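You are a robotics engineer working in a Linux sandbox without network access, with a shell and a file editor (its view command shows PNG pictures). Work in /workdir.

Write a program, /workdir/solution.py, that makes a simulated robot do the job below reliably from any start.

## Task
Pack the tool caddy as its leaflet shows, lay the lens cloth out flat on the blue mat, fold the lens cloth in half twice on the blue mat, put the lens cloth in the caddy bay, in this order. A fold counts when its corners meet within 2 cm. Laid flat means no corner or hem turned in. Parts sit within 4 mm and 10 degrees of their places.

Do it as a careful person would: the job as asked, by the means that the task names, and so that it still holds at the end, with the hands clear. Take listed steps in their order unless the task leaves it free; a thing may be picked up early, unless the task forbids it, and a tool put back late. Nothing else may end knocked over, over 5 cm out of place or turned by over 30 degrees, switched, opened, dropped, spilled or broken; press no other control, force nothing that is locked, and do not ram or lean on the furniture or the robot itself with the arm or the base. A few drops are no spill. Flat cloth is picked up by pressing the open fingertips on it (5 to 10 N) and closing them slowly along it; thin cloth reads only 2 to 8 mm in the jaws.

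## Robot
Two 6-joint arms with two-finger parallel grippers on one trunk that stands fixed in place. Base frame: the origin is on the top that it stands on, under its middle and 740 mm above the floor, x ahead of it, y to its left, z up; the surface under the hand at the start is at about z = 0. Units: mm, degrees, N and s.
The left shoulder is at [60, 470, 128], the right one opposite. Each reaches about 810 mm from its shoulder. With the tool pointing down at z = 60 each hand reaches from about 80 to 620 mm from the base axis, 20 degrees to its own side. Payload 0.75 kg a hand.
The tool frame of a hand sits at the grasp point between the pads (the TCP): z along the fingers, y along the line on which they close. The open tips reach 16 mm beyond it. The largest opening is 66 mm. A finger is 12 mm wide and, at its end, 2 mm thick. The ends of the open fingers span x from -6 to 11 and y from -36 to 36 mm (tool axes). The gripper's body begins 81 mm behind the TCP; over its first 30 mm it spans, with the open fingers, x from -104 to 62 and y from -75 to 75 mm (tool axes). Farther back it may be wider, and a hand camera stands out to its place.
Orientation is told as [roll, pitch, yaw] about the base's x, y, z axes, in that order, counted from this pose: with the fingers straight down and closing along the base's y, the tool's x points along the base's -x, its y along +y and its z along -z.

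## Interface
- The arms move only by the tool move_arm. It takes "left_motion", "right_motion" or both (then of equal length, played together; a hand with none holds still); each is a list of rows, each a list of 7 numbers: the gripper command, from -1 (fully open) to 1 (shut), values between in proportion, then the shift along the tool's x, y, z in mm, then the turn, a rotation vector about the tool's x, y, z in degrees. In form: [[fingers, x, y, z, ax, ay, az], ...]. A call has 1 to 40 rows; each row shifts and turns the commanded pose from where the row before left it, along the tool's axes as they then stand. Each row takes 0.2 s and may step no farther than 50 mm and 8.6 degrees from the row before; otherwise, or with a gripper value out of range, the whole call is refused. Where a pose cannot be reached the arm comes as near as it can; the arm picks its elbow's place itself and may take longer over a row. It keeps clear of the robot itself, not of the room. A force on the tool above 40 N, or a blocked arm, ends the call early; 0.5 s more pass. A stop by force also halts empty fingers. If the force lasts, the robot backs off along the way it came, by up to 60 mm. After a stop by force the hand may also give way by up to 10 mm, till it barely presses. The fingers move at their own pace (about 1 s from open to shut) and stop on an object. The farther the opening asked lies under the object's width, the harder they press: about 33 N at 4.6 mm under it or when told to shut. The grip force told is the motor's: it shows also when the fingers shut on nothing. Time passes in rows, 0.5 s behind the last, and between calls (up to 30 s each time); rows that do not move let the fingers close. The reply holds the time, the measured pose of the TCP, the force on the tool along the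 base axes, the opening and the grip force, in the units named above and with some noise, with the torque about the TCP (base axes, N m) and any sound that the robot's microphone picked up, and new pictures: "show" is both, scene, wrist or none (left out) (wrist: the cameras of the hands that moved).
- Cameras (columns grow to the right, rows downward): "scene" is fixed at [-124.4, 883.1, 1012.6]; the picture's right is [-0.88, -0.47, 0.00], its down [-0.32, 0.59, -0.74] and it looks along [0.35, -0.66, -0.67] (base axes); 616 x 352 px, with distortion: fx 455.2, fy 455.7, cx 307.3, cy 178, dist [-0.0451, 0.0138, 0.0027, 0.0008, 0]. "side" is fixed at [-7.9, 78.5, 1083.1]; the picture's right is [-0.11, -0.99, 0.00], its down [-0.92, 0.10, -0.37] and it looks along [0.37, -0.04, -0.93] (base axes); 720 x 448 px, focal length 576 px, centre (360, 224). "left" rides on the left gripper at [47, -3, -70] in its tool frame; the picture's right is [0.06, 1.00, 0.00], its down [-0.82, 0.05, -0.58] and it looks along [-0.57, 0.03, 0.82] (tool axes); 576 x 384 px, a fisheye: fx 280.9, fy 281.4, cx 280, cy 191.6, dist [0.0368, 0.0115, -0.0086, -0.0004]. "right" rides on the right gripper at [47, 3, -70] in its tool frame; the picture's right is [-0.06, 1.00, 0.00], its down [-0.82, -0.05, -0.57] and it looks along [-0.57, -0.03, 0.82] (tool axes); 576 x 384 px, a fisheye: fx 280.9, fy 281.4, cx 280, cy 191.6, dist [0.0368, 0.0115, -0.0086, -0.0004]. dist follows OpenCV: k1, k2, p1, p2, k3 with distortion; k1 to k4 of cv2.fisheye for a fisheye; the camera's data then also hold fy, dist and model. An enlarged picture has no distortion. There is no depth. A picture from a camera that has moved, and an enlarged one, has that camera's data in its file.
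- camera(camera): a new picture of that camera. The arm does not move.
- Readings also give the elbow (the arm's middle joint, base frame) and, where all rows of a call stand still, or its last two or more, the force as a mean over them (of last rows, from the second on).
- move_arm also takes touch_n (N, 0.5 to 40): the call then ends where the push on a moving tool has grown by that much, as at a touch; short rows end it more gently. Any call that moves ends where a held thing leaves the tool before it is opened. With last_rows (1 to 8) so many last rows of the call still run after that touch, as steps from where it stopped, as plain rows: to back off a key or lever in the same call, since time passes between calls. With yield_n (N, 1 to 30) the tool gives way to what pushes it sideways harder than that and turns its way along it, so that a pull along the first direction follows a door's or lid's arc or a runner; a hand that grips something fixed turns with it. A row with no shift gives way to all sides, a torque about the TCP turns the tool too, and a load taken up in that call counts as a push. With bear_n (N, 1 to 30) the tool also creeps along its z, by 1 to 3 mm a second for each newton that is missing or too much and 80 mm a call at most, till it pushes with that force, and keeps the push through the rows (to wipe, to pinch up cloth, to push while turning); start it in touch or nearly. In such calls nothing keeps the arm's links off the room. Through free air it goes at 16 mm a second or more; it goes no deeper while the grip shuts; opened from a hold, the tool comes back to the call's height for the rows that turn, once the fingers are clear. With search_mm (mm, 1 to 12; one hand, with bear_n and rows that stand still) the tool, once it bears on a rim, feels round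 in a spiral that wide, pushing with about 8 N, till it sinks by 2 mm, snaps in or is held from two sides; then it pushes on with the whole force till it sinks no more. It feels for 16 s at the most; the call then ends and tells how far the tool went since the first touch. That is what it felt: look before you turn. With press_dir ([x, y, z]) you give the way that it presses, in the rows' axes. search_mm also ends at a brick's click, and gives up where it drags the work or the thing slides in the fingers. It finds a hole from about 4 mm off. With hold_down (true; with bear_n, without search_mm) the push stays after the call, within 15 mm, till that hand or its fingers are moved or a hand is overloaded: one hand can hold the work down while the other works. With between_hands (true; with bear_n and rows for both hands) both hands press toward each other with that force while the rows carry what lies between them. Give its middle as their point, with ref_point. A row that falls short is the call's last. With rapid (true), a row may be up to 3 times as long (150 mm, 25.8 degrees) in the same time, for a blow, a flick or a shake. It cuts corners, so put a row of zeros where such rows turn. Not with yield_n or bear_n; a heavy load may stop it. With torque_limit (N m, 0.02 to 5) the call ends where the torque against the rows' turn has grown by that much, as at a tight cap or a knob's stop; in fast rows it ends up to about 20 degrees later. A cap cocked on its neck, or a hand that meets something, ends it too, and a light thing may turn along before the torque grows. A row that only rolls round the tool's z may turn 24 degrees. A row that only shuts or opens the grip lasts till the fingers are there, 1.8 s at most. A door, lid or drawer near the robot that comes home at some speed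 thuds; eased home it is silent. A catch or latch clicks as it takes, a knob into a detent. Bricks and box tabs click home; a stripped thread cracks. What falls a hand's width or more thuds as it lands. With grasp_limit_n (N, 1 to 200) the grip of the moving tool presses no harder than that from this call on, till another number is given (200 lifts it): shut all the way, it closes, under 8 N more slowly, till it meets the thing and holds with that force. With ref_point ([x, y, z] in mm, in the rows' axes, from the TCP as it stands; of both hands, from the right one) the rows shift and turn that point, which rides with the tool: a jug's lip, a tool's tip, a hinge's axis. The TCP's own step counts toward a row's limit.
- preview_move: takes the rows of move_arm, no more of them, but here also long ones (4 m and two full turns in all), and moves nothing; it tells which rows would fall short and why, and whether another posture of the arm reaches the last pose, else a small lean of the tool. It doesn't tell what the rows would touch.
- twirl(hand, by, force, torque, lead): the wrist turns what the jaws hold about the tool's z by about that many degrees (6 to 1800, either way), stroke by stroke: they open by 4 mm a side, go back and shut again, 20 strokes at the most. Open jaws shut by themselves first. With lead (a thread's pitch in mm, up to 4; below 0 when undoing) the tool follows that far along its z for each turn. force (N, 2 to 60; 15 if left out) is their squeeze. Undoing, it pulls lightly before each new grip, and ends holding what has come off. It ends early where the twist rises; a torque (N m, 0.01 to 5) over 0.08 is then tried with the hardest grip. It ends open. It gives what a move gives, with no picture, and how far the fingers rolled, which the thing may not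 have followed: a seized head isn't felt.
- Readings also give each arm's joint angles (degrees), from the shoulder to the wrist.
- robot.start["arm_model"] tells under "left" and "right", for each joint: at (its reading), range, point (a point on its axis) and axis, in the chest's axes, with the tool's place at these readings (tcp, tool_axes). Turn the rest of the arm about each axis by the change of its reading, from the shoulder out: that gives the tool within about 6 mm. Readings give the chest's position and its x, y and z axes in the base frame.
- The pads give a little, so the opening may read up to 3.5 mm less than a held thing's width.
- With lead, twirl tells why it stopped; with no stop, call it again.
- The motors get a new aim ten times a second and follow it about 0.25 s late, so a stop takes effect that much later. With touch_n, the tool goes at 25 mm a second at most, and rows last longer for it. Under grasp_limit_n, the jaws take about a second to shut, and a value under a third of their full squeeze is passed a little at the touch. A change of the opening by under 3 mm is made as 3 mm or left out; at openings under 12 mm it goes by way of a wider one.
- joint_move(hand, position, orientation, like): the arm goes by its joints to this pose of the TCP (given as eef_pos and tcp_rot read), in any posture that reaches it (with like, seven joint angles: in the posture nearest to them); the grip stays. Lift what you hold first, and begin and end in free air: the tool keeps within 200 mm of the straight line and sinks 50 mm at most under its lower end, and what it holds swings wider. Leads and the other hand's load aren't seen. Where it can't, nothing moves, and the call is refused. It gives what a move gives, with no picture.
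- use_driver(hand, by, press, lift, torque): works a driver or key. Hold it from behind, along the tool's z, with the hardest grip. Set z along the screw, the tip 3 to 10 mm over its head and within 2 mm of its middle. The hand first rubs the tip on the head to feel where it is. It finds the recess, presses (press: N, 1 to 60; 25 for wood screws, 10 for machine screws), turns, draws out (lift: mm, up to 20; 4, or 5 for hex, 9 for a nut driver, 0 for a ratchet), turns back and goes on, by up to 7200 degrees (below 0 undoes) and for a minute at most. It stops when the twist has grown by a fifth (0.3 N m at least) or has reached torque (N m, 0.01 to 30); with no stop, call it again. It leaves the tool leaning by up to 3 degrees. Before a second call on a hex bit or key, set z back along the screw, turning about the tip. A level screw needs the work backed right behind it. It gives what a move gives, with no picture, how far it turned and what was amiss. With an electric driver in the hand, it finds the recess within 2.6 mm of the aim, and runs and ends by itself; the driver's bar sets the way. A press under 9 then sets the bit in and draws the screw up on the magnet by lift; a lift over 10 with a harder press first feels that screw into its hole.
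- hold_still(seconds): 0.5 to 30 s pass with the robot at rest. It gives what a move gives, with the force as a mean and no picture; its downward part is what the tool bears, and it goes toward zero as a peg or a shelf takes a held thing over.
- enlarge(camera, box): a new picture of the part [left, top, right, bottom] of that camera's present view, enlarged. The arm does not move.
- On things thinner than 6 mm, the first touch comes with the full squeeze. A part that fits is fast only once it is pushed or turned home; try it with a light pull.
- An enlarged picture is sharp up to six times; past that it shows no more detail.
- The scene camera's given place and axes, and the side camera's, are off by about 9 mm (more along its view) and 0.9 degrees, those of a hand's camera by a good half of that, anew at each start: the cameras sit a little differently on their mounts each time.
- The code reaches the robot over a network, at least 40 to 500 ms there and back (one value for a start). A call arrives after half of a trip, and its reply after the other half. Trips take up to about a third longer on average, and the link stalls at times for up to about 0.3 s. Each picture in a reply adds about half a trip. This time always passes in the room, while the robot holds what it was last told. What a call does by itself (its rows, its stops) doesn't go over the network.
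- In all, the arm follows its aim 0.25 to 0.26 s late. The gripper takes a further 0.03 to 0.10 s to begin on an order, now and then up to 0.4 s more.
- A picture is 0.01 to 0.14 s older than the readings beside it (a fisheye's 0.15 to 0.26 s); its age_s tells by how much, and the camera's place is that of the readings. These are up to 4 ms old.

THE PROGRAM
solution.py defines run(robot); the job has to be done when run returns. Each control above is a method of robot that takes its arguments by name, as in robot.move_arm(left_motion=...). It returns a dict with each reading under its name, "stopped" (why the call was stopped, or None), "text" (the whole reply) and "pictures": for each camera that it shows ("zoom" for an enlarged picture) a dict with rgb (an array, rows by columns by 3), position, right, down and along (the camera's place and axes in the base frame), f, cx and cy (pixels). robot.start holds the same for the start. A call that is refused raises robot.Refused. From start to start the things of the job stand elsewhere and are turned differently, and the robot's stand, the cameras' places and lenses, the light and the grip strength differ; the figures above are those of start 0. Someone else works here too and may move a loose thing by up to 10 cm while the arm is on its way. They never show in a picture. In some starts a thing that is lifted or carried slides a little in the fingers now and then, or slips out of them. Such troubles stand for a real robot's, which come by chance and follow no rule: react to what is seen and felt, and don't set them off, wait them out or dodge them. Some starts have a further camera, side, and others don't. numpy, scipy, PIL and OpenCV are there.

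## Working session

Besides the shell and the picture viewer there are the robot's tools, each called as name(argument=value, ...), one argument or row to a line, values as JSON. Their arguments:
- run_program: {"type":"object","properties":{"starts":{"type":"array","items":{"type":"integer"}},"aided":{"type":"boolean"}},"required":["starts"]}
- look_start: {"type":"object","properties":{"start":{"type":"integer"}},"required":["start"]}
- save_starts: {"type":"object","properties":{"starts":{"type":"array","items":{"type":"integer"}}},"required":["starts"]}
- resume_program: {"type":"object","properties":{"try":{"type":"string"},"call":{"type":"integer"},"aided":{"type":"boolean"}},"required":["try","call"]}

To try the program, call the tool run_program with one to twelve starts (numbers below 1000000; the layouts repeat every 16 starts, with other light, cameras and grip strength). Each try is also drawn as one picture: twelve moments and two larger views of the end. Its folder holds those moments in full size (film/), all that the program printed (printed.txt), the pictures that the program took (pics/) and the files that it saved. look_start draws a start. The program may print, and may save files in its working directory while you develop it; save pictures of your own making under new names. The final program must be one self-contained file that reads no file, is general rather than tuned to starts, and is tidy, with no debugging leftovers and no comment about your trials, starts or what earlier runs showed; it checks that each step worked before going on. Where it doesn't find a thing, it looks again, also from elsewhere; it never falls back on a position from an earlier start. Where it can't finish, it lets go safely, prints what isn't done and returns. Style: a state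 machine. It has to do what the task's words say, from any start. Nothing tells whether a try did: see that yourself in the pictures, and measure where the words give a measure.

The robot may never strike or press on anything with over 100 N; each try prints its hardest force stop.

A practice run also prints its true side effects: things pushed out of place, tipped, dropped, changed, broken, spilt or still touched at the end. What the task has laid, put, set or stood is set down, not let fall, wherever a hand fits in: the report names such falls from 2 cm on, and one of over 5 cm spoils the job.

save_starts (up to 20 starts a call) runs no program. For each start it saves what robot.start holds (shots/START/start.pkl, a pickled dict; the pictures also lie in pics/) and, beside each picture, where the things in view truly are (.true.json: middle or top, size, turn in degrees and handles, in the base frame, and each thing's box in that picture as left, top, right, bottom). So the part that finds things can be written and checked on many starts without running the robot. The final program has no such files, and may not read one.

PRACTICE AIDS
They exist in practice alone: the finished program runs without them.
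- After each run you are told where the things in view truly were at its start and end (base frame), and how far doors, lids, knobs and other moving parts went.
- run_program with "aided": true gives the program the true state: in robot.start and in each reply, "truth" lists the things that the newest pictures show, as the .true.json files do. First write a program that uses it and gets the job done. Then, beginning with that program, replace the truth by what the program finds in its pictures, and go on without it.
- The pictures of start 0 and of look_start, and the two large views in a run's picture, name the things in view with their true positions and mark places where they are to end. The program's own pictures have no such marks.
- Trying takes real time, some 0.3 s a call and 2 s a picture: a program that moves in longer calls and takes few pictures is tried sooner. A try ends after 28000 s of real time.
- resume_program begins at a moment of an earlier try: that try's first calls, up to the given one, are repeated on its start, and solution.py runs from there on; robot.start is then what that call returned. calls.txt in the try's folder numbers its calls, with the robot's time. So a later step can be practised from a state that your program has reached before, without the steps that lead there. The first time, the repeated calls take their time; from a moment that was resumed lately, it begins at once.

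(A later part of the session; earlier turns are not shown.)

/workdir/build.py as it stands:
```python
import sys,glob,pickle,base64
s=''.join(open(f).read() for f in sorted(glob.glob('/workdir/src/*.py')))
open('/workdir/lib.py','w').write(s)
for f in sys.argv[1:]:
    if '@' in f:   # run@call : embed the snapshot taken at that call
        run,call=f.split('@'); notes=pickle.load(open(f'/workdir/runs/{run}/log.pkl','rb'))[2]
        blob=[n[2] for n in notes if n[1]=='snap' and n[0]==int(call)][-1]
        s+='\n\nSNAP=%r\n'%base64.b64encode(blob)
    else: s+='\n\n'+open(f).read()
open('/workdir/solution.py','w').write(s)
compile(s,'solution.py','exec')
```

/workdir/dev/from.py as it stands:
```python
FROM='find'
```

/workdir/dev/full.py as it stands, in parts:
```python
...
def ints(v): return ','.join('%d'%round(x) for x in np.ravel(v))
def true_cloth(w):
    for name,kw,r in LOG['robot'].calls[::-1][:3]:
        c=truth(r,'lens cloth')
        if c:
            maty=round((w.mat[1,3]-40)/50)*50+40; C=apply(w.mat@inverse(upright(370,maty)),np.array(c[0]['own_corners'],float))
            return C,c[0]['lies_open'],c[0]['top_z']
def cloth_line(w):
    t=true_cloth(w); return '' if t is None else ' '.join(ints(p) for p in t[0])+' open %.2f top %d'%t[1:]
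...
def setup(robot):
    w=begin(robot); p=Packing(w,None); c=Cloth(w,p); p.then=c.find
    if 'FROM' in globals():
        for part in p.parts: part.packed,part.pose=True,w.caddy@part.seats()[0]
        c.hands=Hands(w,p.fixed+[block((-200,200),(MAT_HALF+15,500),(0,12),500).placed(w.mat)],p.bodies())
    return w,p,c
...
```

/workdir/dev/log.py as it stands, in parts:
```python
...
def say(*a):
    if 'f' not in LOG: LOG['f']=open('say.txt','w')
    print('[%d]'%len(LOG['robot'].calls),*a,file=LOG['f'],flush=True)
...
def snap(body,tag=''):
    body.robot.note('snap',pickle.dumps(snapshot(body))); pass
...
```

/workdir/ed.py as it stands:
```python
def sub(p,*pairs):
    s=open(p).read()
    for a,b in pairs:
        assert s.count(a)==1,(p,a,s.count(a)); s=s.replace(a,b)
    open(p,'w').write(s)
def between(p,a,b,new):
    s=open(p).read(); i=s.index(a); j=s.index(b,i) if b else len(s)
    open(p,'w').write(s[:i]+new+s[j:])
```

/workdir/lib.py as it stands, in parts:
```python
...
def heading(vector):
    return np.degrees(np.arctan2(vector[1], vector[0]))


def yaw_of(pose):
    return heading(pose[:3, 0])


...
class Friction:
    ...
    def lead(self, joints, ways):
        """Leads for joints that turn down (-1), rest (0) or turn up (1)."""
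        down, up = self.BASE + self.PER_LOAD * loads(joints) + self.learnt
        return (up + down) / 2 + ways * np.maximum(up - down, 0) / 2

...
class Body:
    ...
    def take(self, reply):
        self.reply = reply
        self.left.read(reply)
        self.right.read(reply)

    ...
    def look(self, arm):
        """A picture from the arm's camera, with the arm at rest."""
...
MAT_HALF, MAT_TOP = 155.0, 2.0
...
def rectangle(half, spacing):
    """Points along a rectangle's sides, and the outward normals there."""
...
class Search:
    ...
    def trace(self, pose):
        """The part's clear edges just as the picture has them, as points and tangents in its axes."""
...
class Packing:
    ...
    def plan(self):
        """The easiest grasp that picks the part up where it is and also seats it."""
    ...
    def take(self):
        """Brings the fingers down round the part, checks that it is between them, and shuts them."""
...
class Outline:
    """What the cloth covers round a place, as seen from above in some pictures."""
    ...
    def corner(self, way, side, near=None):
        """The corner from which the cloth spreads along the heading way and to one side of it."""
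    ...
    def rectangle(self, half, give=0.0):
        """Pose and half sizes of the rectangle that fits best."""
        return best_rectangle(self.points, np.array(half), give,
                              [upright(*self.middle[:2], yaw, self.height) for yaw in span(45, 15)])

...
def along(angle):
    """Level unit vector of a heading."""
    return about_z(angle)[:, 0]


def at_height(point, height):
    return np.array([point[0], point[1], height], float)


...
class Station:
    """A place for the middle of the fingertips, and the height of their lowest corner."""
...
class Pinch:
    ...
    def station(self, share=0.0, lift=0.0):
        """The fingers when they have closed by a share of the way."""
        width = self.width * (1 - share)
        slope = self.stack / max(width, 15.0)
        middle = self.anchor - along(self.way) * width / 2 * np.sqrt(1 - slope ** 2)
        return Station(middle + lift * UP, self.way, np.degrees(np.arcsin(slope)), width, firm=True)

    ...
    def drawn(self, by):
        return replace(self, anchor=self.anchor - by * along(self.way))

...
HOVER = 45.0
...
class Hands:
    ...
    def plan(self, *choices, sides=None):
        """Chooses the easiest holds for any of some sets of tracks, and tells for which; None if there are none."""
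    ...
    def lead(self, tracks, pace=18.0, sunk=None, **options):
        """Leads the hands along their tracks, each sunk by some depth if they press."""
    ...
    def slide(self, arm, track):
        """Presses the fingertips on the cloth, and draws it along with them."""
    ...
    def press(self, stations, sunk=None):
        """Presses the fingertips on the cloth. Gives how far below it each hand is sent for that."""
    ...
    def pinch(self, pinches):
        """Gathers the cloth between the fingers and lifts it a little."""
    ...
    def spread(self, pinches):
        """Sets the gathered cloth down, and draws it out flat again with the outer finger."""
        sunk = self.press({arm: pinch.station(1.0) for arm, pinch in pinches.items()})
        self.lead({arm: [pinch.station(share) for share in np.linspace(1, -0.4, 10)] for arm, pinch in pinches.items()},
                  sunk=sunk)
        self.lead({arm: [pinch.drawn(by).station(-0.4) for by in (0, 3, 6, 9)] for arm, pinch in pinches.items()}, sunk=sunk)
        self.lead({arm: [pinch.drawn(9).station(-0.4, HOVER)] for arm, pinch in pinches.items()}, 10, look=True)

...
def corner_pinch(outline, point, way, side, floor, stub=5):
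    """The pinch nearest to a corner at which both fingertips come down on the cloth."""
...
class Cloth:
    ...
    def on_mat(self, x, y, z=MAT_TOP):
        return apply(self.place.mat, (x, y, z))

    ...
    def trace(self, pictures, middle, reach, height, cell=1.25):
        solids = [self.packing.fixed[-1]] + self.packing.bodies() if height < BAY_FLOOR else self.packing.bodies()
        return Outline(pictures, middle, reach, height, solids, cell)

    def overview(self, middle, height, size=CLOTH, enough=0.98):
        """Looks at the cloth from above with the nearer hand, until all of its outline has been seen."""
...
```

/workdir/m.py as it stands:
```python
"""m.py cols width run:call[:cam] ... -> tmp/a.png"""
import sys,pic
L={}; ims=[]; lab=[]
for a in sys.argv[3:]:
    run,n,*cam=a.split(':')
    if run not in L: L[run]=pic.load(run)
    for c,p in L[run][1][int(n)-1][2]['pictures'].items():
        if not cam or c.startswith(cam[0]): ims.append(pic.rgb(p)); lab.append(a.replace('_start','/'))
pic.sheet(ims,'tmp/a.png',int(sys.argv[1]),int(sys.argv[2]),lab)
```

View /workdir/tmp/a.png

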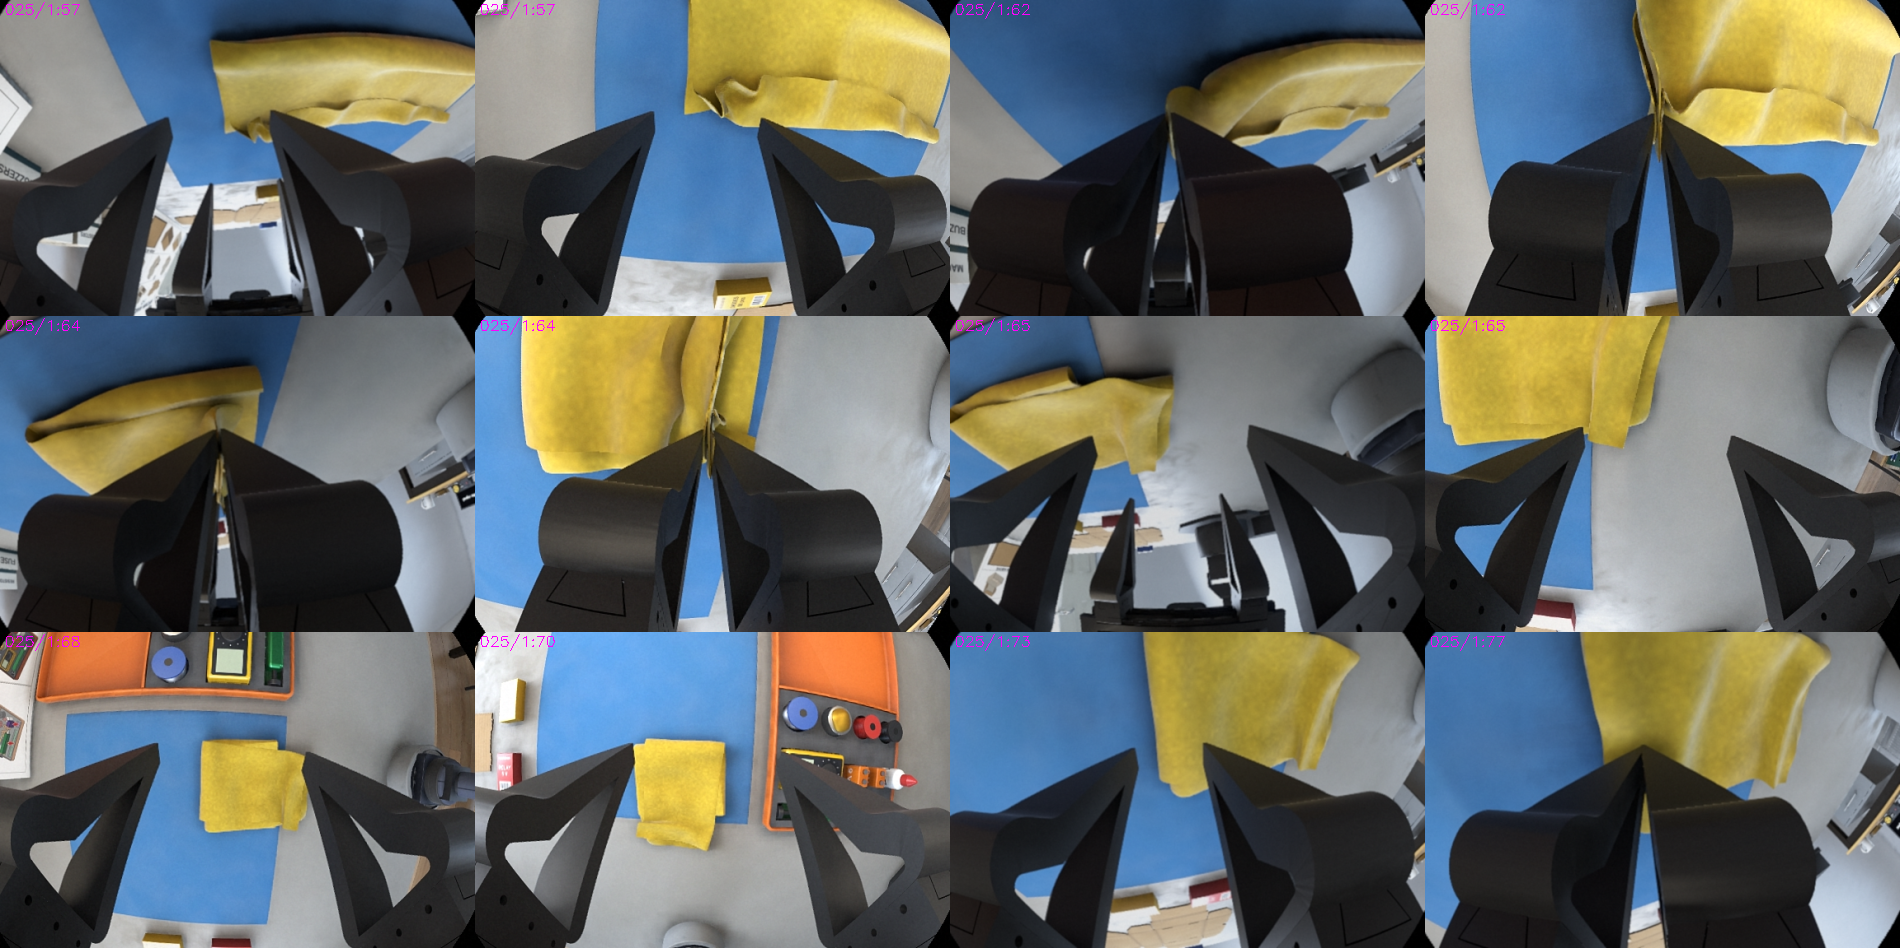

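```bash
cd /workdir && sed -n '/^class Arm/,$p' src/c_robot.py; cat src/f_workplace.py
```

```text
class Arm:
    """One arm, moved in true poses."""

    def __init__(self, robot, calibration, side):
        self.robot, self.calibration, self.side = robot, calibration, side
        self.shoulder = calibration.shoulder[side]
        self.friction = Friction()
        self.grip = -1.0
        self.read(robot.start)
        self.lose_aim()

    def read(self, reply):
        self.joints = backward(self.shoulder, read_pose(reply, self.side))
        self.opening = reply[self.side + "_grip_width"]
        self.squeeze = reply[self.side + "_grip_force"]
        self.force = np.array(reply.get(self.side + "_mean force") or reply[self.side + "_force"])

    @property
    def pose(self):
        return self.calibration.tool(self.side, self.joints)

    @property
    def tip(self):
        return apply(self.pose, TIP)

    @property
    def solids(self):
        return hand_solids(self.pose, self.opening)

    def reaches(self, pose):
        joints = self.calibration.joints(self.side, pose)
        return bool((joints >= JOINT_LOW).all() and (joints <= JOINT_HIGH).all())

    def stretch(self, pose):
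        """Distance from the shoulder to the wrist."""
        return np.linalg.norm(pose[:3, 3] - HAND_LENGTH * pose[:3, 2] - self.shoulder)

    def at_ease(self, pose):
        return self.stretch(pose) < FULL_STRETCH and self.reaches(pose)

    def foot_gap(self, pose, opening):
        """About how much nearer to its own foot the arm would still let the hand come."""
        balls = apply(pose, np.array([(0, 20 + opening / 2, -32), (0, -20 - opening / 2, -32), (-10, 0, -180)]))
        offsets = balls - level([self.shoulder] * 3, 0) - np.minimum(balls[:, 2:], 45) * UP
        return (np.linalg.norm(offsets, axis=1) - (138, 138, 212)).min()

    def eased(self, pose):
        """The pose, leaning outward or inward about the fingertips as far as it takes to reach it."""
        tip = apply(pose, TIP)
        axis = np.cross(unit((tip - self.shoulder) * (1, 1, 0)), UP)
        leaning = (frame(tip, turn(axis * angle) @ pose[:3, :3]) @ frame(-TIP)
                   for angle in sorted(span(44, 2), key=abs))
        return next(filter(self.at_ease, leaning), pose)

    def twist(self, pose):
        return self.calibration.joints(self.side, pose)[5]

    def set_opening(self, width):
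        self.grip = float(np.clip(1 - 2 * width / WIDEST, -1, 1))

    def lose_aim(self):
        """After a stop, the arm's command is only known to be near where the arm is."""
        self.aim, self.lost = self.joints.copy(), True

    def reset_aim(self):
        """Gives the arm a known command again."""
        aim = self.joints + self.friction.lead(self.joints, 0)
        pose = forward(self.shoulder, aim)
        angles = Rotation.from_matrix(pose[:3, :3] @ POINTING_DOWN).as_euler("xyz", degrees=True)
        try:
            reply = self.robot.joint_move(hand=self.side, position=pose[:3, 3].tolist(), orientation=angles.tolist())
        except self.robot.Refused:
            return
        self.read(reply)
        self.aim, self.lost = aim, bool(reply["stopped"])

    def _polar(self, pose):
        """Bearing, radius, height, lean and twist of a pose, as seen from the shoulder."""
        offset = pose[:3, 3] - self.shoulder
        hand = about_z(-heading(offset)) @ pose[:3, :3]
        axis = np.cross(-UP, hand[:, 2])
        lean = unit(axis) * np.degrees(np.arctan2(np.linalg.norm(axis), -hand[2, 2]))
        twist = yaw_of(POINTING_DOWN @ turn(-lean) @ hand)
        twist += 360 * round((self.twist(pose) - twist) / 360)
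        return np.r_[heading(offset), np.hypot(*offset[:2]), offset[2], lean, twist]

    def line(self, start, end, pace, swing=False, count=None):
        """Poses from start to end, pace apart: straight, or swinging round the shoulder."""
        a, b = self._polar(start), self._polar(end)
        length = max(np.linalg.norm(end[:3, 3] - start[:3, 3]), swing * abs(b[0] - a[0]) * 5)
        turning = np.linalg.norm(b[3:] - a[3:]) + abs(b[0] - a[0]) * swing
        poses = []
        for share in np.linspace(0, 1, (count or int(max(length / pace, turning / 7)) + 1) + 1)[1:]:
            c = a + share * (b - a)
            position = self.shoulder + about_z(c[0]) @ (c[1], 0, c[2])
            if not swing:
                position = start[:3, 3] + share * (end[:3, 3] - start[:3, 3])
            bearing = about_z(heading(position - self.shoulder))
            poses.append(frame(position, bearing @ turn(c[3:6]) @ POINTING_DOWN @ about_z(c[6])))
        return poses

    def routes(self, start, end, pace):
        """Ways of swinging from start to end: the direct one, then others that keep nearer the shoulder."""
        offsets = [(pose[:3, 3] - self.shoulder) * (1, 1, 0) for pose in (start, end)]
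        for pull in (0, 70, 140, 220):
            most = max(250.0, max(map(np.linalg.norm, offsets)) - pull)
            inner = [self.eased(moved(pose, unit(offset) * min(0.0, most - np.linalg.norm(offset)))) if pull else pose
                     for pose, offset in zip((start, end), offsets)]
            corners = [start, *inner, end]
            yield [pose for a, b in zip(corners, corners[1:]) if not np.allclose(a, b)
                   for pose in self.line(a, b, pace, swing=True)] or [end]

    def through(self, poses, pace, swing=False):
        corners = [self.pose] + list(poses)
        return [pose for a, b in zip(corners, corners[1:]) for pose in self.line(a, b, pace, swing)]

    @property
    def stiffness(self):
        """Force in N with which the tool presses for each mm that it is sent into the table."""
        return min(5.0, 3.5e5 / np.sum((self.pose[:2, 3] - self.shoulder[:2]) ** 2))

    def aims(self, poses, relax=True):
        """Joint commands that lead the arm along the poses; relaxed, it ends without any lead."""
        anchor, ways, aims = self.joints.copy(), np.zeros(6), []
        for pose in poses:
            joints = np.clip(self.calibration.joints(self.side, pose), JOINT_LOW - 2, JOINT_HIGH + 2)
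            turning = np.abs(joints - anchor) > 0.04
            ways = np.where(turning, np.sign(joints - anchor), ways)
            anchor = np.where(turning, joints, anchor)
            aims.append(joints + self.friction.lead(joints, ways))
        self.wanted = joints, ways
        return aims + [aims[-1]] * 2 + [joints + self.friction.lead(joints, 0 if relax else ways)]

    def row(self, start, end):
        return step_between(forward(self.shoulder, start), forward(self.shoulder, end))

    def picture(self, reply):
        tool = self.pose
        return Picture(reply["pictures"][self.side], self.side, self.joints, self.opening, tool,
                       tool @ self.calibration.camera_in_tool(self.side))


class Body:
    """Both arms, and the calls that move them."""

    def __init__(self, robot):
        self.robot = robot
        self.calibration = Calibration(robot.start)
        self.left, self.right = (Arm(robot, self.calibration, side) for side in ("left", "right"))
        self.reply = robot.start

    def play(self, aims, look=False, grips=None, **options):
        """Plays joint commands, a list for each arm, together. Tells whether they ran through."""
        count = max(map(len, aims.values()))
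        rows = {arm: [] for arm in aims}
        last = {arm: arm.aim for arm in aims}
        for index in range(count):
            goal = {arm: path[min(index, len(path) - 1)] for arm, path in aims.items()}
            sizes = [np.linalg.norm(arm.row(last[arm], goal[arm]).reshape(2, 3), axis=1) for arm in aims]
            pieces = int(np.max(np.array(sizes) / (45.0, 8.0))) + 1
            for arm in aims:
                if grips and arm in grips:
                    arm.grip = float(grips[arm][min(index, len(grips[arm]) - 1)])
                path = np.linspace(last[arm], goal[arm], pieces + 1)
                rows[arm] += [[arm.grip] + arm.row(a, b).round(5).tolist() for a, b in zip(path, path[1:])]
            last = goal
        total = len(next(iter(rows.values())))
        for first in range(0, total, 40):
            call = {arm.side + "_motion": rows[arm][first:first + 40] for arm in aims}
            if look and first + 40 >= total:
                call["show"] = "wrist"
            self.take(self.robot.move_arm(**call, **options))
            if self.reply["stopped"] or "out of reach" in self.reply["text"]:
                for arm in aims:
                    arm.lose_aim()
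                return False
        for arm in aims:
            arm.aim = last[arm]
        return True

    def take(self, reply):
        self.reply = reply
        self.left.read(reply)
        self.right.read(reply)

    def follow(self, paths, look=False, free=True, **options):
        """Leads each arm along its poses. In free air, the outcome teaches it its friction."""
        for arm in paths:
            if free and arm.lost:
                arm.reset_aim()
        done = self.play({arm: arm.aims(poses, free) for arm, poses in paths.items()}, look, **options)
        for arm in paths:
            if done and free and not arm.lost:
                arm.friction.learn(arm.wanted[0], arm.joints, arm.wanted[1])
        return done

    def move(self, arm, *poses, pace=25.0, swing=False, **options):
        return self.follow({arm: arm.through(poses, pace, swing)}, **options)

    def settle(self, arm, pose, across=0.5, along=1.0, angle=0.4, tries=6):
        """Corrects the tool's pose in small moves until it is as close as asked."""
        for _ in range(tries + 1):
            shift = pose[:3, 3] - arm.pose[:3, 3]
            twist = np.linalg.norm(step_between(arm.pose, pose)[3:])
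            if np.hypot(*shift[:2]) < across and abs(shift[2]) < along and twist < angle:
                return True
            if not self.move(arm, pose, pace=8):
                break
        return False

    def wait(self, arm, rows=1, **options):
        return self.play({arm: [arm.aim] * rows}, **options)

    def grip(self, arms, width, rows=3, **options):
        """Moves the fingers evenly to a width, and gives them the time to get there."""
        starts = {arm: arm.grip for arm in arms}
        for arm in arms:
            arm.set_opening(width)
        grips = {arm: np.linspace(starts[arm], arm.grip, rows + 1)[1:] for arm in arms}
        return self.play({arm: [arm.aim] * (rows + 2) for arm in arms}, grips=grips, **options)

    def look(self, arm):
        """A picture from the arm's camera, with the arm at rest."""
        while arm.side not in self.reply.get("pictures", ()) or self.reply is self.robot.start:
            self.wait(arm, look=True)
        picture = arm.picture(self.reply)
        self.reply = {**self.reply, "pictures": {name: data for name, data in self.reply["pictures"].items()
                                                 if name != arm.side}}
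        return picture


# ---------------------------------------------------------------- getting ready

# The leaflet's stand and the wall, in the axes of the caddy, which stands in front of them.
WALL = block((382, 500), (-900, 1200), (0, 900), 500)
LEAFLET = Solid(np.vstack([grid((196, 390), (-192, 235), (0,)), grid((348, 390), (-192, 235), (258,))]), 500)
ARM_FOOT = [Solid(np.vstack([ring(radius, 0, 16), ring(radius, height, 16)]), 500)
            for radius, height in ((106, 12), (72, 230))]
CADDY = block(*zip(-CADDY_HALF, CADDY_HALF), (0, RIM_TOP), 500)


class Workplace(Body):
    """The robot at its table: it finds caddy and mat there, and calibrates its arms by them."""

    TRAVEL = 130.0          # the tool passes over everything on the table at this height
    CADDY_VIEWS = ((260, 100, -10, 10), (260, -20, -10, -10), (260, 60, 5, -15), (220, 140, -25, 0),
                   (220, -60, -20, 0), (200, 10, -25, 15))
    MAT_VIEWS = ((380, -40, -20, 0), (330, -100, -15, 10), (330, 20, -15, -10), (300, -60, 0, -15),
                 (300, -140, -25, 0))

    def __init__(self, robot):
        super().__init__(robot)
        self.locator = Locator(self.calibration)
        self.backdrop, self.right_edge = [], None

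    @property
    def caddy(self):
        return self.calibration.place("caddy")

    @property
    def mat(self):
        return self.calibration.place("mat")

    @property
    def furniture(self):
        """The backdrop and the feet of the arms."""
        return self.backdrop + [solid.placed(frame(arm.shoulder * (1, 1, 0)))
                                for arm in (self.left, self.right) for solid in ARM_FOOT]

    def travel(self, arm, pose, look=False, pace=40.0, height=TRAVEL):
        """Swings the hand to a pose, over the things on the table."""
        ends = [raised(end, max(0.0, height - end[2, 3])) for end in (arm.pose, pose)]
        swing = max(arm.routes(*ends, pace),
                    key=lambda route: min(25, *(clearance(apply(tool, HAND_POINTS), self.backdrop) for tool in route)))
        path = arm.line(arm.pose, ends[0], pace / 2) + swing
        return self.follow({arm: path + arm.line(ends[1], pose, pace / 2)}, look)

    def park(self, arm):
        self.travel(arm, hand_pose(arm.shoulder * (1, 0.92, 0) + (240, 0, 210), 0))

    def view(self, arm, pose):
        self.travel(arm, pose, look=True, height=min(self.TRAVEL, max(pose[2, 3], arm.pose[2, 3])))
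        return self.look(arm)

    def views(self, arm, poses):
        """Pictures from those of the poses that the arm reaches."""
        return (self.view(arm, pose) for pose in poses if arm.reaches(pose))

    def calibrate_right(self):
        arm = self.right
        sweep = [gaze((330, y, 20), 400, yaw, -15) for y, yaw in ((-140, 50), (-20, 70), (-330, 15), (-140, 100))]
        if not any(self.locator.find_caddy(picture) for picture in self.views(arm, sweep)):
            raise Failed("the caddy was not found")
        pockets = apply(self.caddy, (-85, 0, 20))
        fits = [self.locator.caddy(picture)
                for picture in self.views(arm, [gaze(pockets, *view) for view in self.CADDY_VIEWS])]
        sweep = [gaze((370, y, 0), 420, yaw, -5) for y, yaw in ((140, 70), (200, 90), (40, 50))]
        if not any(self.locator.find_mat(picture) for picture in self.views(arm, sweep)):
            raise Failed("the mat was not found")
        for picture in self.views(arm, [gaze(self.mat[:3, 3], 330, 50, -10)]):
            self.locator.mat(picture)
        if sum(map(bool, fits)) < 3 or not self.find_fingers(arm):
            raise Failed("the right arm could not be calibrated")

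    def calibrate_left(self):
        poses = [gaze(self.mat[:3, 3], *view) for view in self.MAT_VIEWS]
        fits = [self.locator.mat(picture) for picture in self.views(self.left, poses)]
        if sum(map(bool, fits)) < 3 or not self.find_fingers(self.left):
            raise Failed("the left arm could not be calibrated")

    def find_fingers(self, arm):
        """Looks at the fingers against the mat."""
        bearing = heading(self.mat[:3, 3] - arm.shoulder)
        spot = self.mat[:3, 3] - about_z(bearing) @ (60, 0, 0)
        poses = [gaze(spot, 200, bearing, ahead, slant=34) for ahead in range(0, 31, 5)]
        pose = next(filter(arm.reaches, poses), poses[-1])
        fits = []
        for width in (24, WIDEST):
            arm.set_opening(width)
            self.travel(arm, pose, height=pose[2, 3])
            self.wait(arm, 4, look=True)
            fits.append(self.locator.fingers(self.look(arm)))
        return any(fits)

    def get_ready(self):
        self.park(self.left)
        self.calibrate_right()
        self.backdrop = [solid.placed(self.caddy) for solid in (LEAFLET, WALL)]
        self.right_edge = self.caddy[1, 3] - 470
        self.park(self.right)
        self.calibrate_left()
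        self.park(self.left)
```

```bash
cd /workdir && grep -n "^def \|^class \|^[A-Z_, ]* = " src/a_geometry.py src/b_vision.py src/d_fixtures.py | cut -c1-190; sed -n '/^def fingers_at/,/^def [a-z]/p;/^def gaze/,/^def [a-z]/p' src/a_geometry.py src/c_robot.py src/f_workplace.py | head -50; cat go.sh
```

```text
src/a_geometry.py:20:class Failed(Exception):
src/a_geometry.py:26:UP = np.array([0.0, 0.0, 1.0])
src/a_geometry.py:27:POINTING_DOWN = np.diag([-1.0, 1.0, -1.0])
src/a_geometry.py:30:def turn(vector):
src/a_geometry.py:35:def turn_vector(matrix):
src/a_geometry.py:40:def about_y(angle):
src/a_geometry.py:45:def about_z(angle):
src/a_geometry.py:50:def frame(position=(0, 0, 0), rotation=None):
src/a_geometry.py:58:def upright(x, y, yaw=0.0, z=0.0):
src/a_geometry.py:62:def levelled(pose, z=0.0):
src/a_geometry.py:66:def inverse(pose):
src/a_geometry.py:70:def apply(pose, points):
src/a_geometry.py:74:def step(six):
src/a_geometry.py:79:def step_between(start, end):
src/a_geometry.py:85:def moved(pose, shift):
src/a_geometry.py:89:def raised(pose, height):
src/a_geometry.py:93:def unit(vectors):
src/a_geometry.py:98:def heading(vector):
src/a_geometry.py:102:def yaw_of(pose):
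src/a_geometry.py:106:def tilt_of(pose):
src/a_geometry.py:110:def wrap(angle, period=360.0):
src/a_geometry.py:114:def grid(*axes):
src/a_geometry.py:119:def span(reach, spacing):
src/a_geometry.py:125:def hand_pose(position, yaw, lean=(0.0, 0.0)):
src/a_geometry.py:130:class Solid:
src/a_geometry.py:184:def ring(radius, height, sides):
src/a_geometry.py:189:def drum(*levels):
src/a_geometry.py:195:def block(xs, ys, zs, spacing=2.5):
src/a_geometry.py:199:def clearance(points, solids):
src/a_geometry.py:204:def hidden_by(solids, eye, points, margin=1.0):
src/b_vision.py:5:HUES = {"red": (338, 369), "orange": (9, 34), "yellow": (37, 68), "green": (90, 178),
src/b_vision.py:9:def sample(image, pixels):
src/b_vision.py:21:def ramp(values, low, high):
src/b_vision.py:25:class Picture:
src/b_vision.py:131:class Fit:
src/b_vision.py:139:def fit_edges(picture, edges, expected, spread, start=None, reaches=(6, 4, 3, 2, 2), masked=None):
src/b_vision.py:181:def best_pose(picture, poses, marks):
src/b_vision.py:196:def steps(sixes):
src/b_vision.py:204:def search(picture, pose, spread, marks, count=1500, rounds=4):
src/b_vision.py:215:def blurred(image, pixels):
src/d_fixtures.py:6:FOAM_TOP, POCKET_FLOOR, RIM_TOP = 24.2, 12.6, 27.0
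src/d_fixtures.py:7:CADDY_HALF = np.array([178.0, 106.0])
src/d_fixtures.py:8:BAY_MIDDLE, BAY_HALF, BAY_FLOOR = np.array([90.0, 0.0]), np.array([82.0, 100.0]), 7.0
src/d_fixtures.py:9:MAT_HALF, MAT_TOP = 155.0, 2.0
src/d_fixtures.py:13:class Pocket:
src/d_fixtures.py:47:def rectangle(half, spacing):
src/d_fixtures.py:58:def level(points, height):
src/d_fixtures.py:62:POCKETS = {
src/d_fixtures.py:76:def caddy_edges(eye, filled=()):
src/d_fixtures.py:89:def caddy_marks(picture, blur):
src/d_fixtures.py:106:def mat_edges(eye):
src/d_fixtures.py:111:def mat_marks(picture, blur):
src/d_fixtures.py:117:def finger_outline(opening):
src/d_fixtures.py:129:def top_view(picture, image, low, high, cell, height=0.0):
src/d_fixtures.py:137:def find_flat(picture, marks, yaws, low=(-150, -900), high=(950, 900), cell=6.0, count=1, allowed=None):
src/d_fixtures.py:166:class Locator:
def fingers_at(point, yaw, lean=0.0, roll=0.0, opening=0.0):
    """Tool pose with the fingertips' middle over a point and their lowest corner at its height.

    The fingers lean toward where the camera looks, and roll to the left of that.
    """
    ahead = about_z(yaw)[:, 0]
    rotation = turn(ahead * roll) @ hand_pose((0, 0, 0), yaw, ahead[:2] * lean)[:3, :3]
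    lift = 5 * abs(rotation[2, 0]) + opening / 2 * abs(rotation[2, 1])
    return frame(point + lift * UP - rotation @ TIP, rotation)


def gaze(target, distance, yaw, ahead=0.0, aside=0.0, slant=42.0):
def gaze(target, distance, yaw, ahead=0.0, aside=0.0, slant=42.0):
    """Tool pose from which the hand's camera sees a target, slant degrees off the fingers' line.

    The fingers lean by ahead toward where the camera looks, and by aside to the left of that.
    """
    rotation = hand_pose((0, 0, 0), yaw, about_z(yaw) @ (ahead, aside, 0))[:3, :3]
    sight = about_y(-slant)[:, 2]
    return frame(target - rotation @ (distance * sight + CAMERA_PLACE), rotation)


def forward(shoulder, joints, lengths=(UPPER_ARM, FOREARM)):
#!/bin/bash
# go.sh V script snapshot
echo "V=$1" > tmp/v.py; python3 build.py dev/log.py dev/cloth.py dev/plan.py dev/exp.py tmp/v.py "${@:2}"
```

```bash
cd /workdir
cat > dev/x1.py <<'E'
def sides(w):
    t=true_cloth(w)
    if t is None: return ''
    C=t[0]; return cloth_line(w)+' sides '+ints(np.linalg.norm(C-np.roll(C,-1,0),axis=1))
def trial(robot):
    w,p,c=setup(robot); h=c.hands; L,R=w.left,w.right
    o=c.overview(c.on_mat(-22,-15),3)
    tip=o.points[(o.points@along(-45)).argmax()]
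    start=at_height(tip-10*along(-45),MAT_TOP+1)
    track=[Station(start,-65+180,opening=0,firm=True),Station(start+20*along(-65),-65+180,opening=0,firm=True)]
    h.plan({L:track}); h.slide(L,track); w.look(L); say('dragged',sides(w))
    o=c.overview(c.on_mat(-22,-15),3); snap(w)
    way=yaw_of(o.rectangle((120,120))[0])+90
    side={R:1,L:-1}
    c.pinches={a:corner_pinch(o,o.corner(way,s).point,way,s,MAT_TOP) for a,s in side.items()}
    h.plan(c.pinching)
    for variant in ('air','spread','air+dab','inner'):
        say('== variant',variant)
        if not c.take(): say('missed')
        P=c.pinches
        h.lead({a:[q.station(1.0,50),q.drawn(9).station(1.0,18)] for a,q in P.items()},look=True)
        if variant=='spread': h.spread(P)
        else:
            if variant=='inner':
                Q={a:replace(q,stack=-4.0) for a,q in P.items()}
                sunk=h.press({a:q.station(1.0) for a,q in Q.items()})
                h.lead({a:[q.station(s) for s in np.linspace(1,-0.4,10)] for a,q in Q.items()},sunk=sunk)
            else:
                h.lead({a:[q.station(1.0,3.5),q.station(-0.4,3.5),q.station(-0.4,3.5)] for a,q in P.items()},6)
            if variant=='air+dab': h.press({a:q.station(0.3) for a,q in P.items()})
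            h.lead({a:[q.station(0.0,HOVER)] for a,q in P.items()},10,look=True)
        say('result',variant,sides(w))
        pics={a:w.look(a) for a in P}
        new={}
        for a,q in P.items():
            o=c.trace([pics[a]],q.anchor,90,3); k=o.corner(way,side[a],q.anchor)
            new[a]=corner_pinch(o,k.point,way,side[a],MAT_TOP); say('  corner',a.side,ints(k.point),'missing %.1f'%k.missing)
        c.pinches=new; c.outline.shift=None
        Outline.shift_from=lambda *a:None
E
python3 build.py dev/log.py dev/full.py dev/from.py dev/x1.py 025_start1@36; tail -3 runs/025_start1/calls.txt; sed -n 215,219p runs/025_start1/calls.txt | cut -c1-150
```

```text
296 920.0 s move_arm
297 924.6 s move_arm
298 930.8 s move_arm
215 645.8 s move_arm
216 648.1 s move_arm
217 650.9 s move_arm
218 655.3 s move_arm
219 659.9 s move_arm
```

resume_program(
  try="025_start1",
  call=217,
  aided=true,
)

```text
start 1: the program ran to its end; ended at 671 s after 4 calls; force stops 0; side effects: none; picture: runs/026_start1/film.png
truly, at the start (base frame, mm): solder pump middle [423.0, -408.0, 11.0], turned -97.0 degrees; tip pack middle [538.0, -457.0, 17.0], turned 162.0 degrees; pocket multimeter middle [241.0, -380.0, 15.0], turned -46.0 degrees; meter battery middle [639.0, -443.0, 24.0], turned -21.0 degrees; meter battery middle [577.0, -504.0, 24.0], turned -34.0 degrees; flux bottle middle [545.0, -391.0, 39.0], turned -72.0 degrees; solder spool middle [342.0, -369.0, 15.0], turned 3.0 degrees; tip cleaner middle [347.0, -437.0, 14.0], turned 28.0 degrees; wire spool middle [484.0, -615.0, 17.0], turned 62.0 degrees; wire spool middle [668.0, -599.0, 17.0], turned -53.0 degrees; lens cloth middle [302.0, -583.0, 9.0], its own corners [[179.0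, -535.0, 1.0], [191.0, -646.0, 1.0], [429.0, -610.0, 1.0], [415.0, -529.0, 1.0]], 42% lying open; blue mat top [370.0, 90.0, 2.0], turned -90.0 degrees; caddy bay top [482.0, -190.0, 7.0], turned -90.0 degrees; brown mailer right back ear middle [401.0, 452.0, 2.0], turned to 0.0 degrees (shut 90.0, open 0.0); brown mailer right outer wall middle [320.0, 443.0, 2.0], turned to -0.0 degrees (shut 90.0, open 0.0); brown mailer right lid wing middle [485.0, 462.0, 2.0], turned to 0.0 degrees (shut 90.0, open 0.0)
truly, at the end (base frame, mm): solder pump middle [238.0, -167.0, 23.0], turned -90.0 degrees; tip pack middle [239.0, -268.0, 29.0], turned -90.0 degrees; pocket multimeter middle [293.0, -139.0, 27.0], turned -90.0 degrees; meter battery middle [293.0, -200.0, 36.0], turned -90.0 degrees; meter battery middle [294.0, -232.0, 36.0], turned 90.0 degrees; flux bottle middle [295.0, -268.0, 51.0], turned -23.0 degrees; solder spool middle [362.0, -114.0, 27.0], turned 34.0 degrees; tip cleaner middle [362.0, -169.0, 26.0], turned 57.0 degrees; wire spool middle [361.0, -220.0, 29.0], turned 133.0 degrees; wire spool middle [363.0, -267.0, 29.0], turned -2.0 degrees; lens cloth middle [345.0, 73.0, 4.0], its own corners [[474.0, 199.0, 3.0], [238.0, 197.0, 6.0], [221.0, -46.0, 4.0], [457.0, -31.0, 4.0]], 95% lying open; blue mat top [370.0, 90.0, 2.0], turned -90.0 degrees; caddy bay top [482.0, -190.0, 7.0], turned -90.0 degrees; tool caddy middle [392.0, -190.0, 14.0], turned -90.0 degrees; diode box middle [380.0, 295.0, 11.0], turned -86.0 degrees; relay box middle [270.0, 295.0, 11.0], turned -90.0 degrees
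truly, parts that move: brown mailer right back ear turns from 90 (shut) to 0 (open) degrees: 0 at the start, 0 to 0 on the way, 0 at the end; brown mailer right outer wall turns from 90 (shut) to 0 (open) degrees: -0 at the start, -0 to -0 on the way, -0 at the end; brown mailer right lid wing turns from 90 (shut) to 0 (open) degrees: 0 at the start, 0 to 0 on the way, 0 at the end; brown mailer right wall top turns from 90 (shut) to 0 (open) degrees: 0 at the start, 0 to 0 on the way, 0 at the end; brown mailer right inner wall turns from 90 (shut) to 0 (open) degrees: 0 at the start, 0 to 0 on the way, 0 at the end
({arm: replace(track[0], point=track[0].point + HOVER * UP)})
    ~~~~~~~~~~^^^^^^^^^^^^^^^^^^^^^^^^^^^^^^^^^^^^^^^^^^^^^^^^^^^^^^^^^^^^^
  File "solution.py", line 2111, in reach
    pose = self.holds[arm].pose(station)
           ~~~~~~~~~~^^^^^
KeyError: <<run_path>.Arm object at 0x7fa9dd7bae40>
```

```bash
cd /workdir; grep -v why runs/026_start1/say.txt | cut -c1-220
```

```text
[4]   overview area 0.973 in view 1.00 | true 474,201,3 238,198,6 222,-45,4 458,-29,4 open 0.95 top 20
[4]   plan None False
[4] Traceback (most recent call last):
  File "solution.py", line 2571, in run
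    try: trial(robot)
         ~~~~~^^^^^^^
  File "solution.py", line 2672, in trial
    h.plan({L:track}); h.slide(L,track); w.look(L); say('dragged',sides(w))
                       ~~~~~~~^^^^^^^^^
  File "solution.py", line 2121, in slide
    self.reach({arm: replace(track[0], point=track[0].point + HOVER * UP)})
    ~~~~~~~~~~^^^^^^^^^^^^^^^^^^^^^^^^^^^^^^^^^^^^^^^^^^^^^^^^^^^^^^^^^^^^^
  File "solution.py", line 2111, in reach
    pose = self.holds[arm].pose(station)
           ~~~~~~~~~~^^^^^
KeyError: <<run_path>.Arm object at 0x7fa9dd7bae40>
```

```bash
cd /workdir && grep why runs/026_start1/say.txt | cut -c1-200; sed -n '/^HAND_POINTS\|^def hand_solids/,/^class Friction/p' src/c_robot.py | head -70; cat dryc.py | head -60
```

```text
[4]   why left 1 reach reach
[4]   why left -1 reach reach
[4]   why pts 448,-24,3 456,-42,3
HAND_POINTS = np.vstack([grid(*(np.linspace(a, b, int((b - a) / 15) + 2) for a, b in box)) for box in HAND_BOXES])


def finger_frames(opening):
    return [frame((0, sign * opening / 2, 0), np.diag([1.0, sign, 1.0])) for sign in (-1, 1)]


def hand_points(tool, opening):
    """Points all over a hand at a pose."""
    fingers = [apply(place, solid.points[::2]) for place in finger_frames(opening) for solid in FINGER]
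    return apply(tool, np.vstack(fingers + [HAND_POINTS]))


def hand_solids(tool, opening):
    fingers = [solid.placed(tool @ place) for place in finger_frames(opening) for solid in FINGER]
    return fingers + [solid.placed(tool) for solid in HAND]


def hand_gap(tool, opening, large, small=()):
    """Least distance from a hand to large and to small solids."""
    near = [solid for solid in small if solid.distance(tool[None, :3, 3])[0] < 150]
    points = hand_points(tool, opening)
    gap = clearance(points, [*large, *near])
    if near:
        gap = min(gap, clearance(np.vstack([solid.points for solid in near]), hand_solids(tool, opening)))
    return gap


def fingers_at(point, yaw, lean=0.0, roll=0.0, opening=0.0):
    """Tool pose with the fingertips' middle over a point and their lowest corner at its height.

    The fingers lean toward where the camera looks, and roll to the left of that.
    """
    ahead = about_z(yaw)[:, 0]
    rotation = turn(ahead * roll) @ hand_pose((0, 0, 0), yaw, ahead[:2] * lean)[:3, :3]
    lift = 5 * abs(rotation[2, 0]) + opening / 2 * abs(rotation[2, 1])
    return frame(point + lift * UP - rotation @ TIP, rotation)


def gaze(target, distance, yaw, ahead=0.0, aside=0.0, slant=42.0):
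    """Tool pose from which the hand's camera sees a target, slant degrees off the fingers' line.

    The fingers lean by ahead toward where the camera looks, and by aside to the left of that.
    """
    rotation = hand_pose((0, 0, 0), yaw, about_z(yaw) @ (ahead, aside, 0))[:3, :3]
    sight = about_y(-slant)[:, 2]
    return frame(target - rotation @ (distance * sight + CAMERA_PLACE), rotation)


def forward(shoulder, joints, lengths=(UPPER_ARM, FOREARM)):
    """Tool pose at the six joint angles, from the waist to the wrist's twist."""
    waist = about_z(joints[0])
    forearm = waist @ about_y(joints[1] + joints[2])
    hand = forearm @ about_z(joints[3]) @ about_y(joints[4]) @ about_z(joints[5])
    elbow = shoulder + lengths[0] * (waist @ about_y(joints[1] + ELBOW_OFFSET))[:, 2]
    return frame(elbow + lengths[1] * forearm[:, 2] + HAND_LENGTH * hand[:, 2], hand)


def backward(shoulder, pose, lengths=(UPPER_ARM, FOREARM)):
    """Joint angles for a tool pose, elbow up. Out of reach, the arm is stretched toward it."""
    wrist = pose[:3, 3] - HAND_LENGTH * pose[:3, 2] - shoulder
    reach = np.linalg.norm(wrist)
    slope = np.degrees(np.arctan2(np.hypot(wrist[0], wrist[1]), wrist[2]))
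    upper, fore = (np.degrees(np.arccos(np.clip((a * a + reach ** 2 - b * b) / (2 * a * reach), -1, 1)))
                   for a, b in (lengths, lengths[::-1]))
    hand = (about_z(heading(wrist)) @ about_y(slope + fore)).T @ pose[:3, :3]
    return np.array([heading(wrist), slope - upper - ELBOW_OFFSET, upper + fore + ELBOW_OFFSET,
                     heading(hand[:, 2]), tilt_of(hand), heading((-hand[2, 0], hand[2, 1]))])


"""dry run of the cloth states with a scripted outline"""
from fake import *
import fake,os,time
def room(w):
    w.backdrop=[s.placed(w.caddy) for s in (S.LEAFLET,S.WALL)]; w.right_edge=w.caddy[1,3]-470; return w
S.begin=lambda robot:room(fake.begin(robot)); S.Logged.save=lambda s:0; S.FROM='find'; S.Locator.mat=lambda *a:None
class Flat:
    def __init__(self,poly):
        self.camera=frame((300,0,1e5)); im=np.zeros((2000,2000),np.float32); cv2.fillPoly(im,[np.round(np.array(poly)[:,:2]+1000).astype(np.int32)],1); self.colours={'yellow':im}
    def shows(self,p): return np.ones(len(p),bool)
    def project(self,p): return p[:,:2]+1000
def box(x0,x1,y0,y1): return [(x0,y0),(x1,y0),(x1,y1),(x0,y1)]
def trace(c,pictures,middle,reach,height,cell=1.25):
    import inspect
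    names=[f.function for f in inspect.stack()]; m=c.place.mat[1,3]; x=370+c.NEAR_HEM
    C=[t for t in c.place.robot.start['truth'] if t['name']=='lens cloth'][0]['own_corners']
    if 'find' in names or 'fetch' in names and 'take' not in names and c.right.tip[1]<-300 and not getattr(c,'slid',0): poly=C
    elif 'fetch' in names or 'lift' in names and c.tries['lift']==1: c.slid=1; x0={90:126,140:161,190:164}[round(m)]; poly=apply(upright(x0,-183,-55),level([(0,0),(240,0),(240,-150),(0,-200)],0))
    elif 'inspect' in names or 'lift' in names or 'fold_once' in names and 'take' in names: poly=box(x,x+240,m+c.RIGHT_HEM,m+c.RIGHT_HEM+240)
    elif 'fold_once' in names: poly=box(x,x+240,m-200,m+c.FOLDED_HEM)
    elif 'check_first_fold' in names or 'fold_twice' in names: poly=box(x,x+242,m+c.FOLDED_HEM-119,m+c.FOLDED_HEM)
    elif 'check_bay' in names: poly=box(420,540,m-340,m-220)
    else: poly=box(x,x+120,m+c.FOLDED_HEM-119,m+c.FOLDED_HEM)
    if 'fetch' in names: c.slid=1
    return S.Outline([Flat(poly)],middle,reach,height,(),cell)
S.Cloth.trace=trace
fetch=S.Cloth.fetch
def fetch2(c): c.slid=1; return fetch(c)
fetch2.__name__='fetch'; S.Cloth.fetch=fetch2
for s in map(int,sys.argv[1:]):
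    print('=====',s); S.LOG['f']=open(f'tmp/dry{s}.txt','w'); S.run(Fake(s))
```

```bash
cd /workdir && python3 - <<'E'
from ed import *
sub('dev/x1.py',("    track=[Station(start,-65+180,opening=0,firm=True),Station(start+20*along(-65),-65+180,opening=0,firm=True)]\n",
"    b=heading(start-L.shoulder)-90; track=[Station(start,b,opening=0,firm=True),Station(start+20*along(-65),b,opening=0,firm=True)]\n"))
E
python3 build.py dev/log.py dev/full.py dev/from.py dev/x1.py 025_start1@36
```

```text
(no output)
```

resume_program(
  try="025_start1",
  call=217,
  aided=true,
)

```text
start 1: the program ran to its end; ended at 828 s after 66 calls; force stops 0; side effects: none; picture: runs/027_start1/film.png
truly, at the start (base frame, mm): solder pump middle [423.0, -408.0, 11.0], turned -97.0 degrees; tip pack middle [538.0, -457.0, 17.0], turned 162.0 degrees; pocket multimeter middle [241.0, -380.0, 15.0], turned -46.0 degrees; meter battery middle [639.0, -443.0, 24.0], turned -21.0 degrees; meter battery middle [577.0, -504.0, 24.0], turned -34.0 degrees; flux bottle middle [545.0, -391.0, 39.0], turned -72.0 degrees; solder spool middle [342.0, -369.0, 15.0], turned 3.0 degrees; tip cleaner middle [347.0, -437.0, 14.0], turned 28.0 degrees; wire spool middle [484.0, -615.0, 17.0], turned 62.0 degrees; wire spool middle [668.0, -599.0, 17.0], turned -53.0 degrees; lens cloth middle [302.0, -583.0, 9.0], its own corners [[179.0, -535.0, 1.0], [191.0, -646.0, 1.0], [429.0, -610.0, 1.0], [415.0, -529.0, 1.0]], 42% lying open; blue mat top [370.0, 90.0, 2.0], turned -90.0 degrees; caddy bay top [482.0, -190.0, 7.0], turned -90.0 degrees; brown mailer right back ear middle [401.0, 452.0, 2.0], turned to 0.0 degrees (shut 90.0, open 0.0); brown mailer right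 outer wall middle [320.0, 443.0, 2.0], turned to -0.0 degrees (shut 90.0, open 0.0); brown mailer right lid wing middle [485.0, 462.0, 2.0], turned to 0.0 degrees (shut 90.0, open 0.0)
truly, at the end (base frame, mm): solder pump middle [238.0, -167.0, 23.0], turned -90.0 degrees; tip pack middle [239.0, -268.0, 29.0], turned -90.0 degrees; pocket multimeter middle [293.0, -139.0, 27.0], turned -90.0 degrees; meter battery middle [293.0, -200.0, 36.0], turned -90.0 degrees; meter battery middle [294.0, -232.0, 36.0], turned 90.0 degrees; flux bottle middle [295.0, -268.0, 51.0], turned -23.0 degrees; solder spool middle [362.0, -114.0, 27.0], turned 34.0 degrees; tip cleaner middle [362.0, -169.0, 26.0], turned 57.0 degrees; wire spool middle [361.0, -220.0, 29.0], turned 133.0 degrees; wire spool middle [363.0, -267.0, 29.0], turned -2.0 degrees; lens cloth middle [346.0, 54.0, 5.0], its own corners [[482.0, 160.0, 3.0], [242.0, 179.0, 6.0], [227.0, 1.0, 4.0], [449.0, -18.0, 3.0]], 84% lying open; blue mat top [370.0, 90.0, 2.0], turned -90.0 degrees; caddy bay top [482.0, -190.0, 7.0], turned -90.0 degrees; tool caddy middle [392.0, -190.0, 14.0], turned -90.0 degrees; caddy leaflet middle [690.0, -183.0, 133.0], turned -91.0 degrees; relay box middle [270.0, 295.0, 11.0], turned -90.0 degrees
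truly, parts that move: brown mailer right back ear turns from 90 (shut) to 0 (open) degrees: 0 at the start, 0 to 0 on the way, 0 at the end; brown mailer right outer wall turns from 90 (shut) to 0 (open) degrees: -0 at the start, -0 to -0 on the way, -0 at the end; brown mailer right lid wing turns from 90 (shut) to 0 (open) degrees: 0 at the start, 0 to 0 on the way, 0 at the end
```

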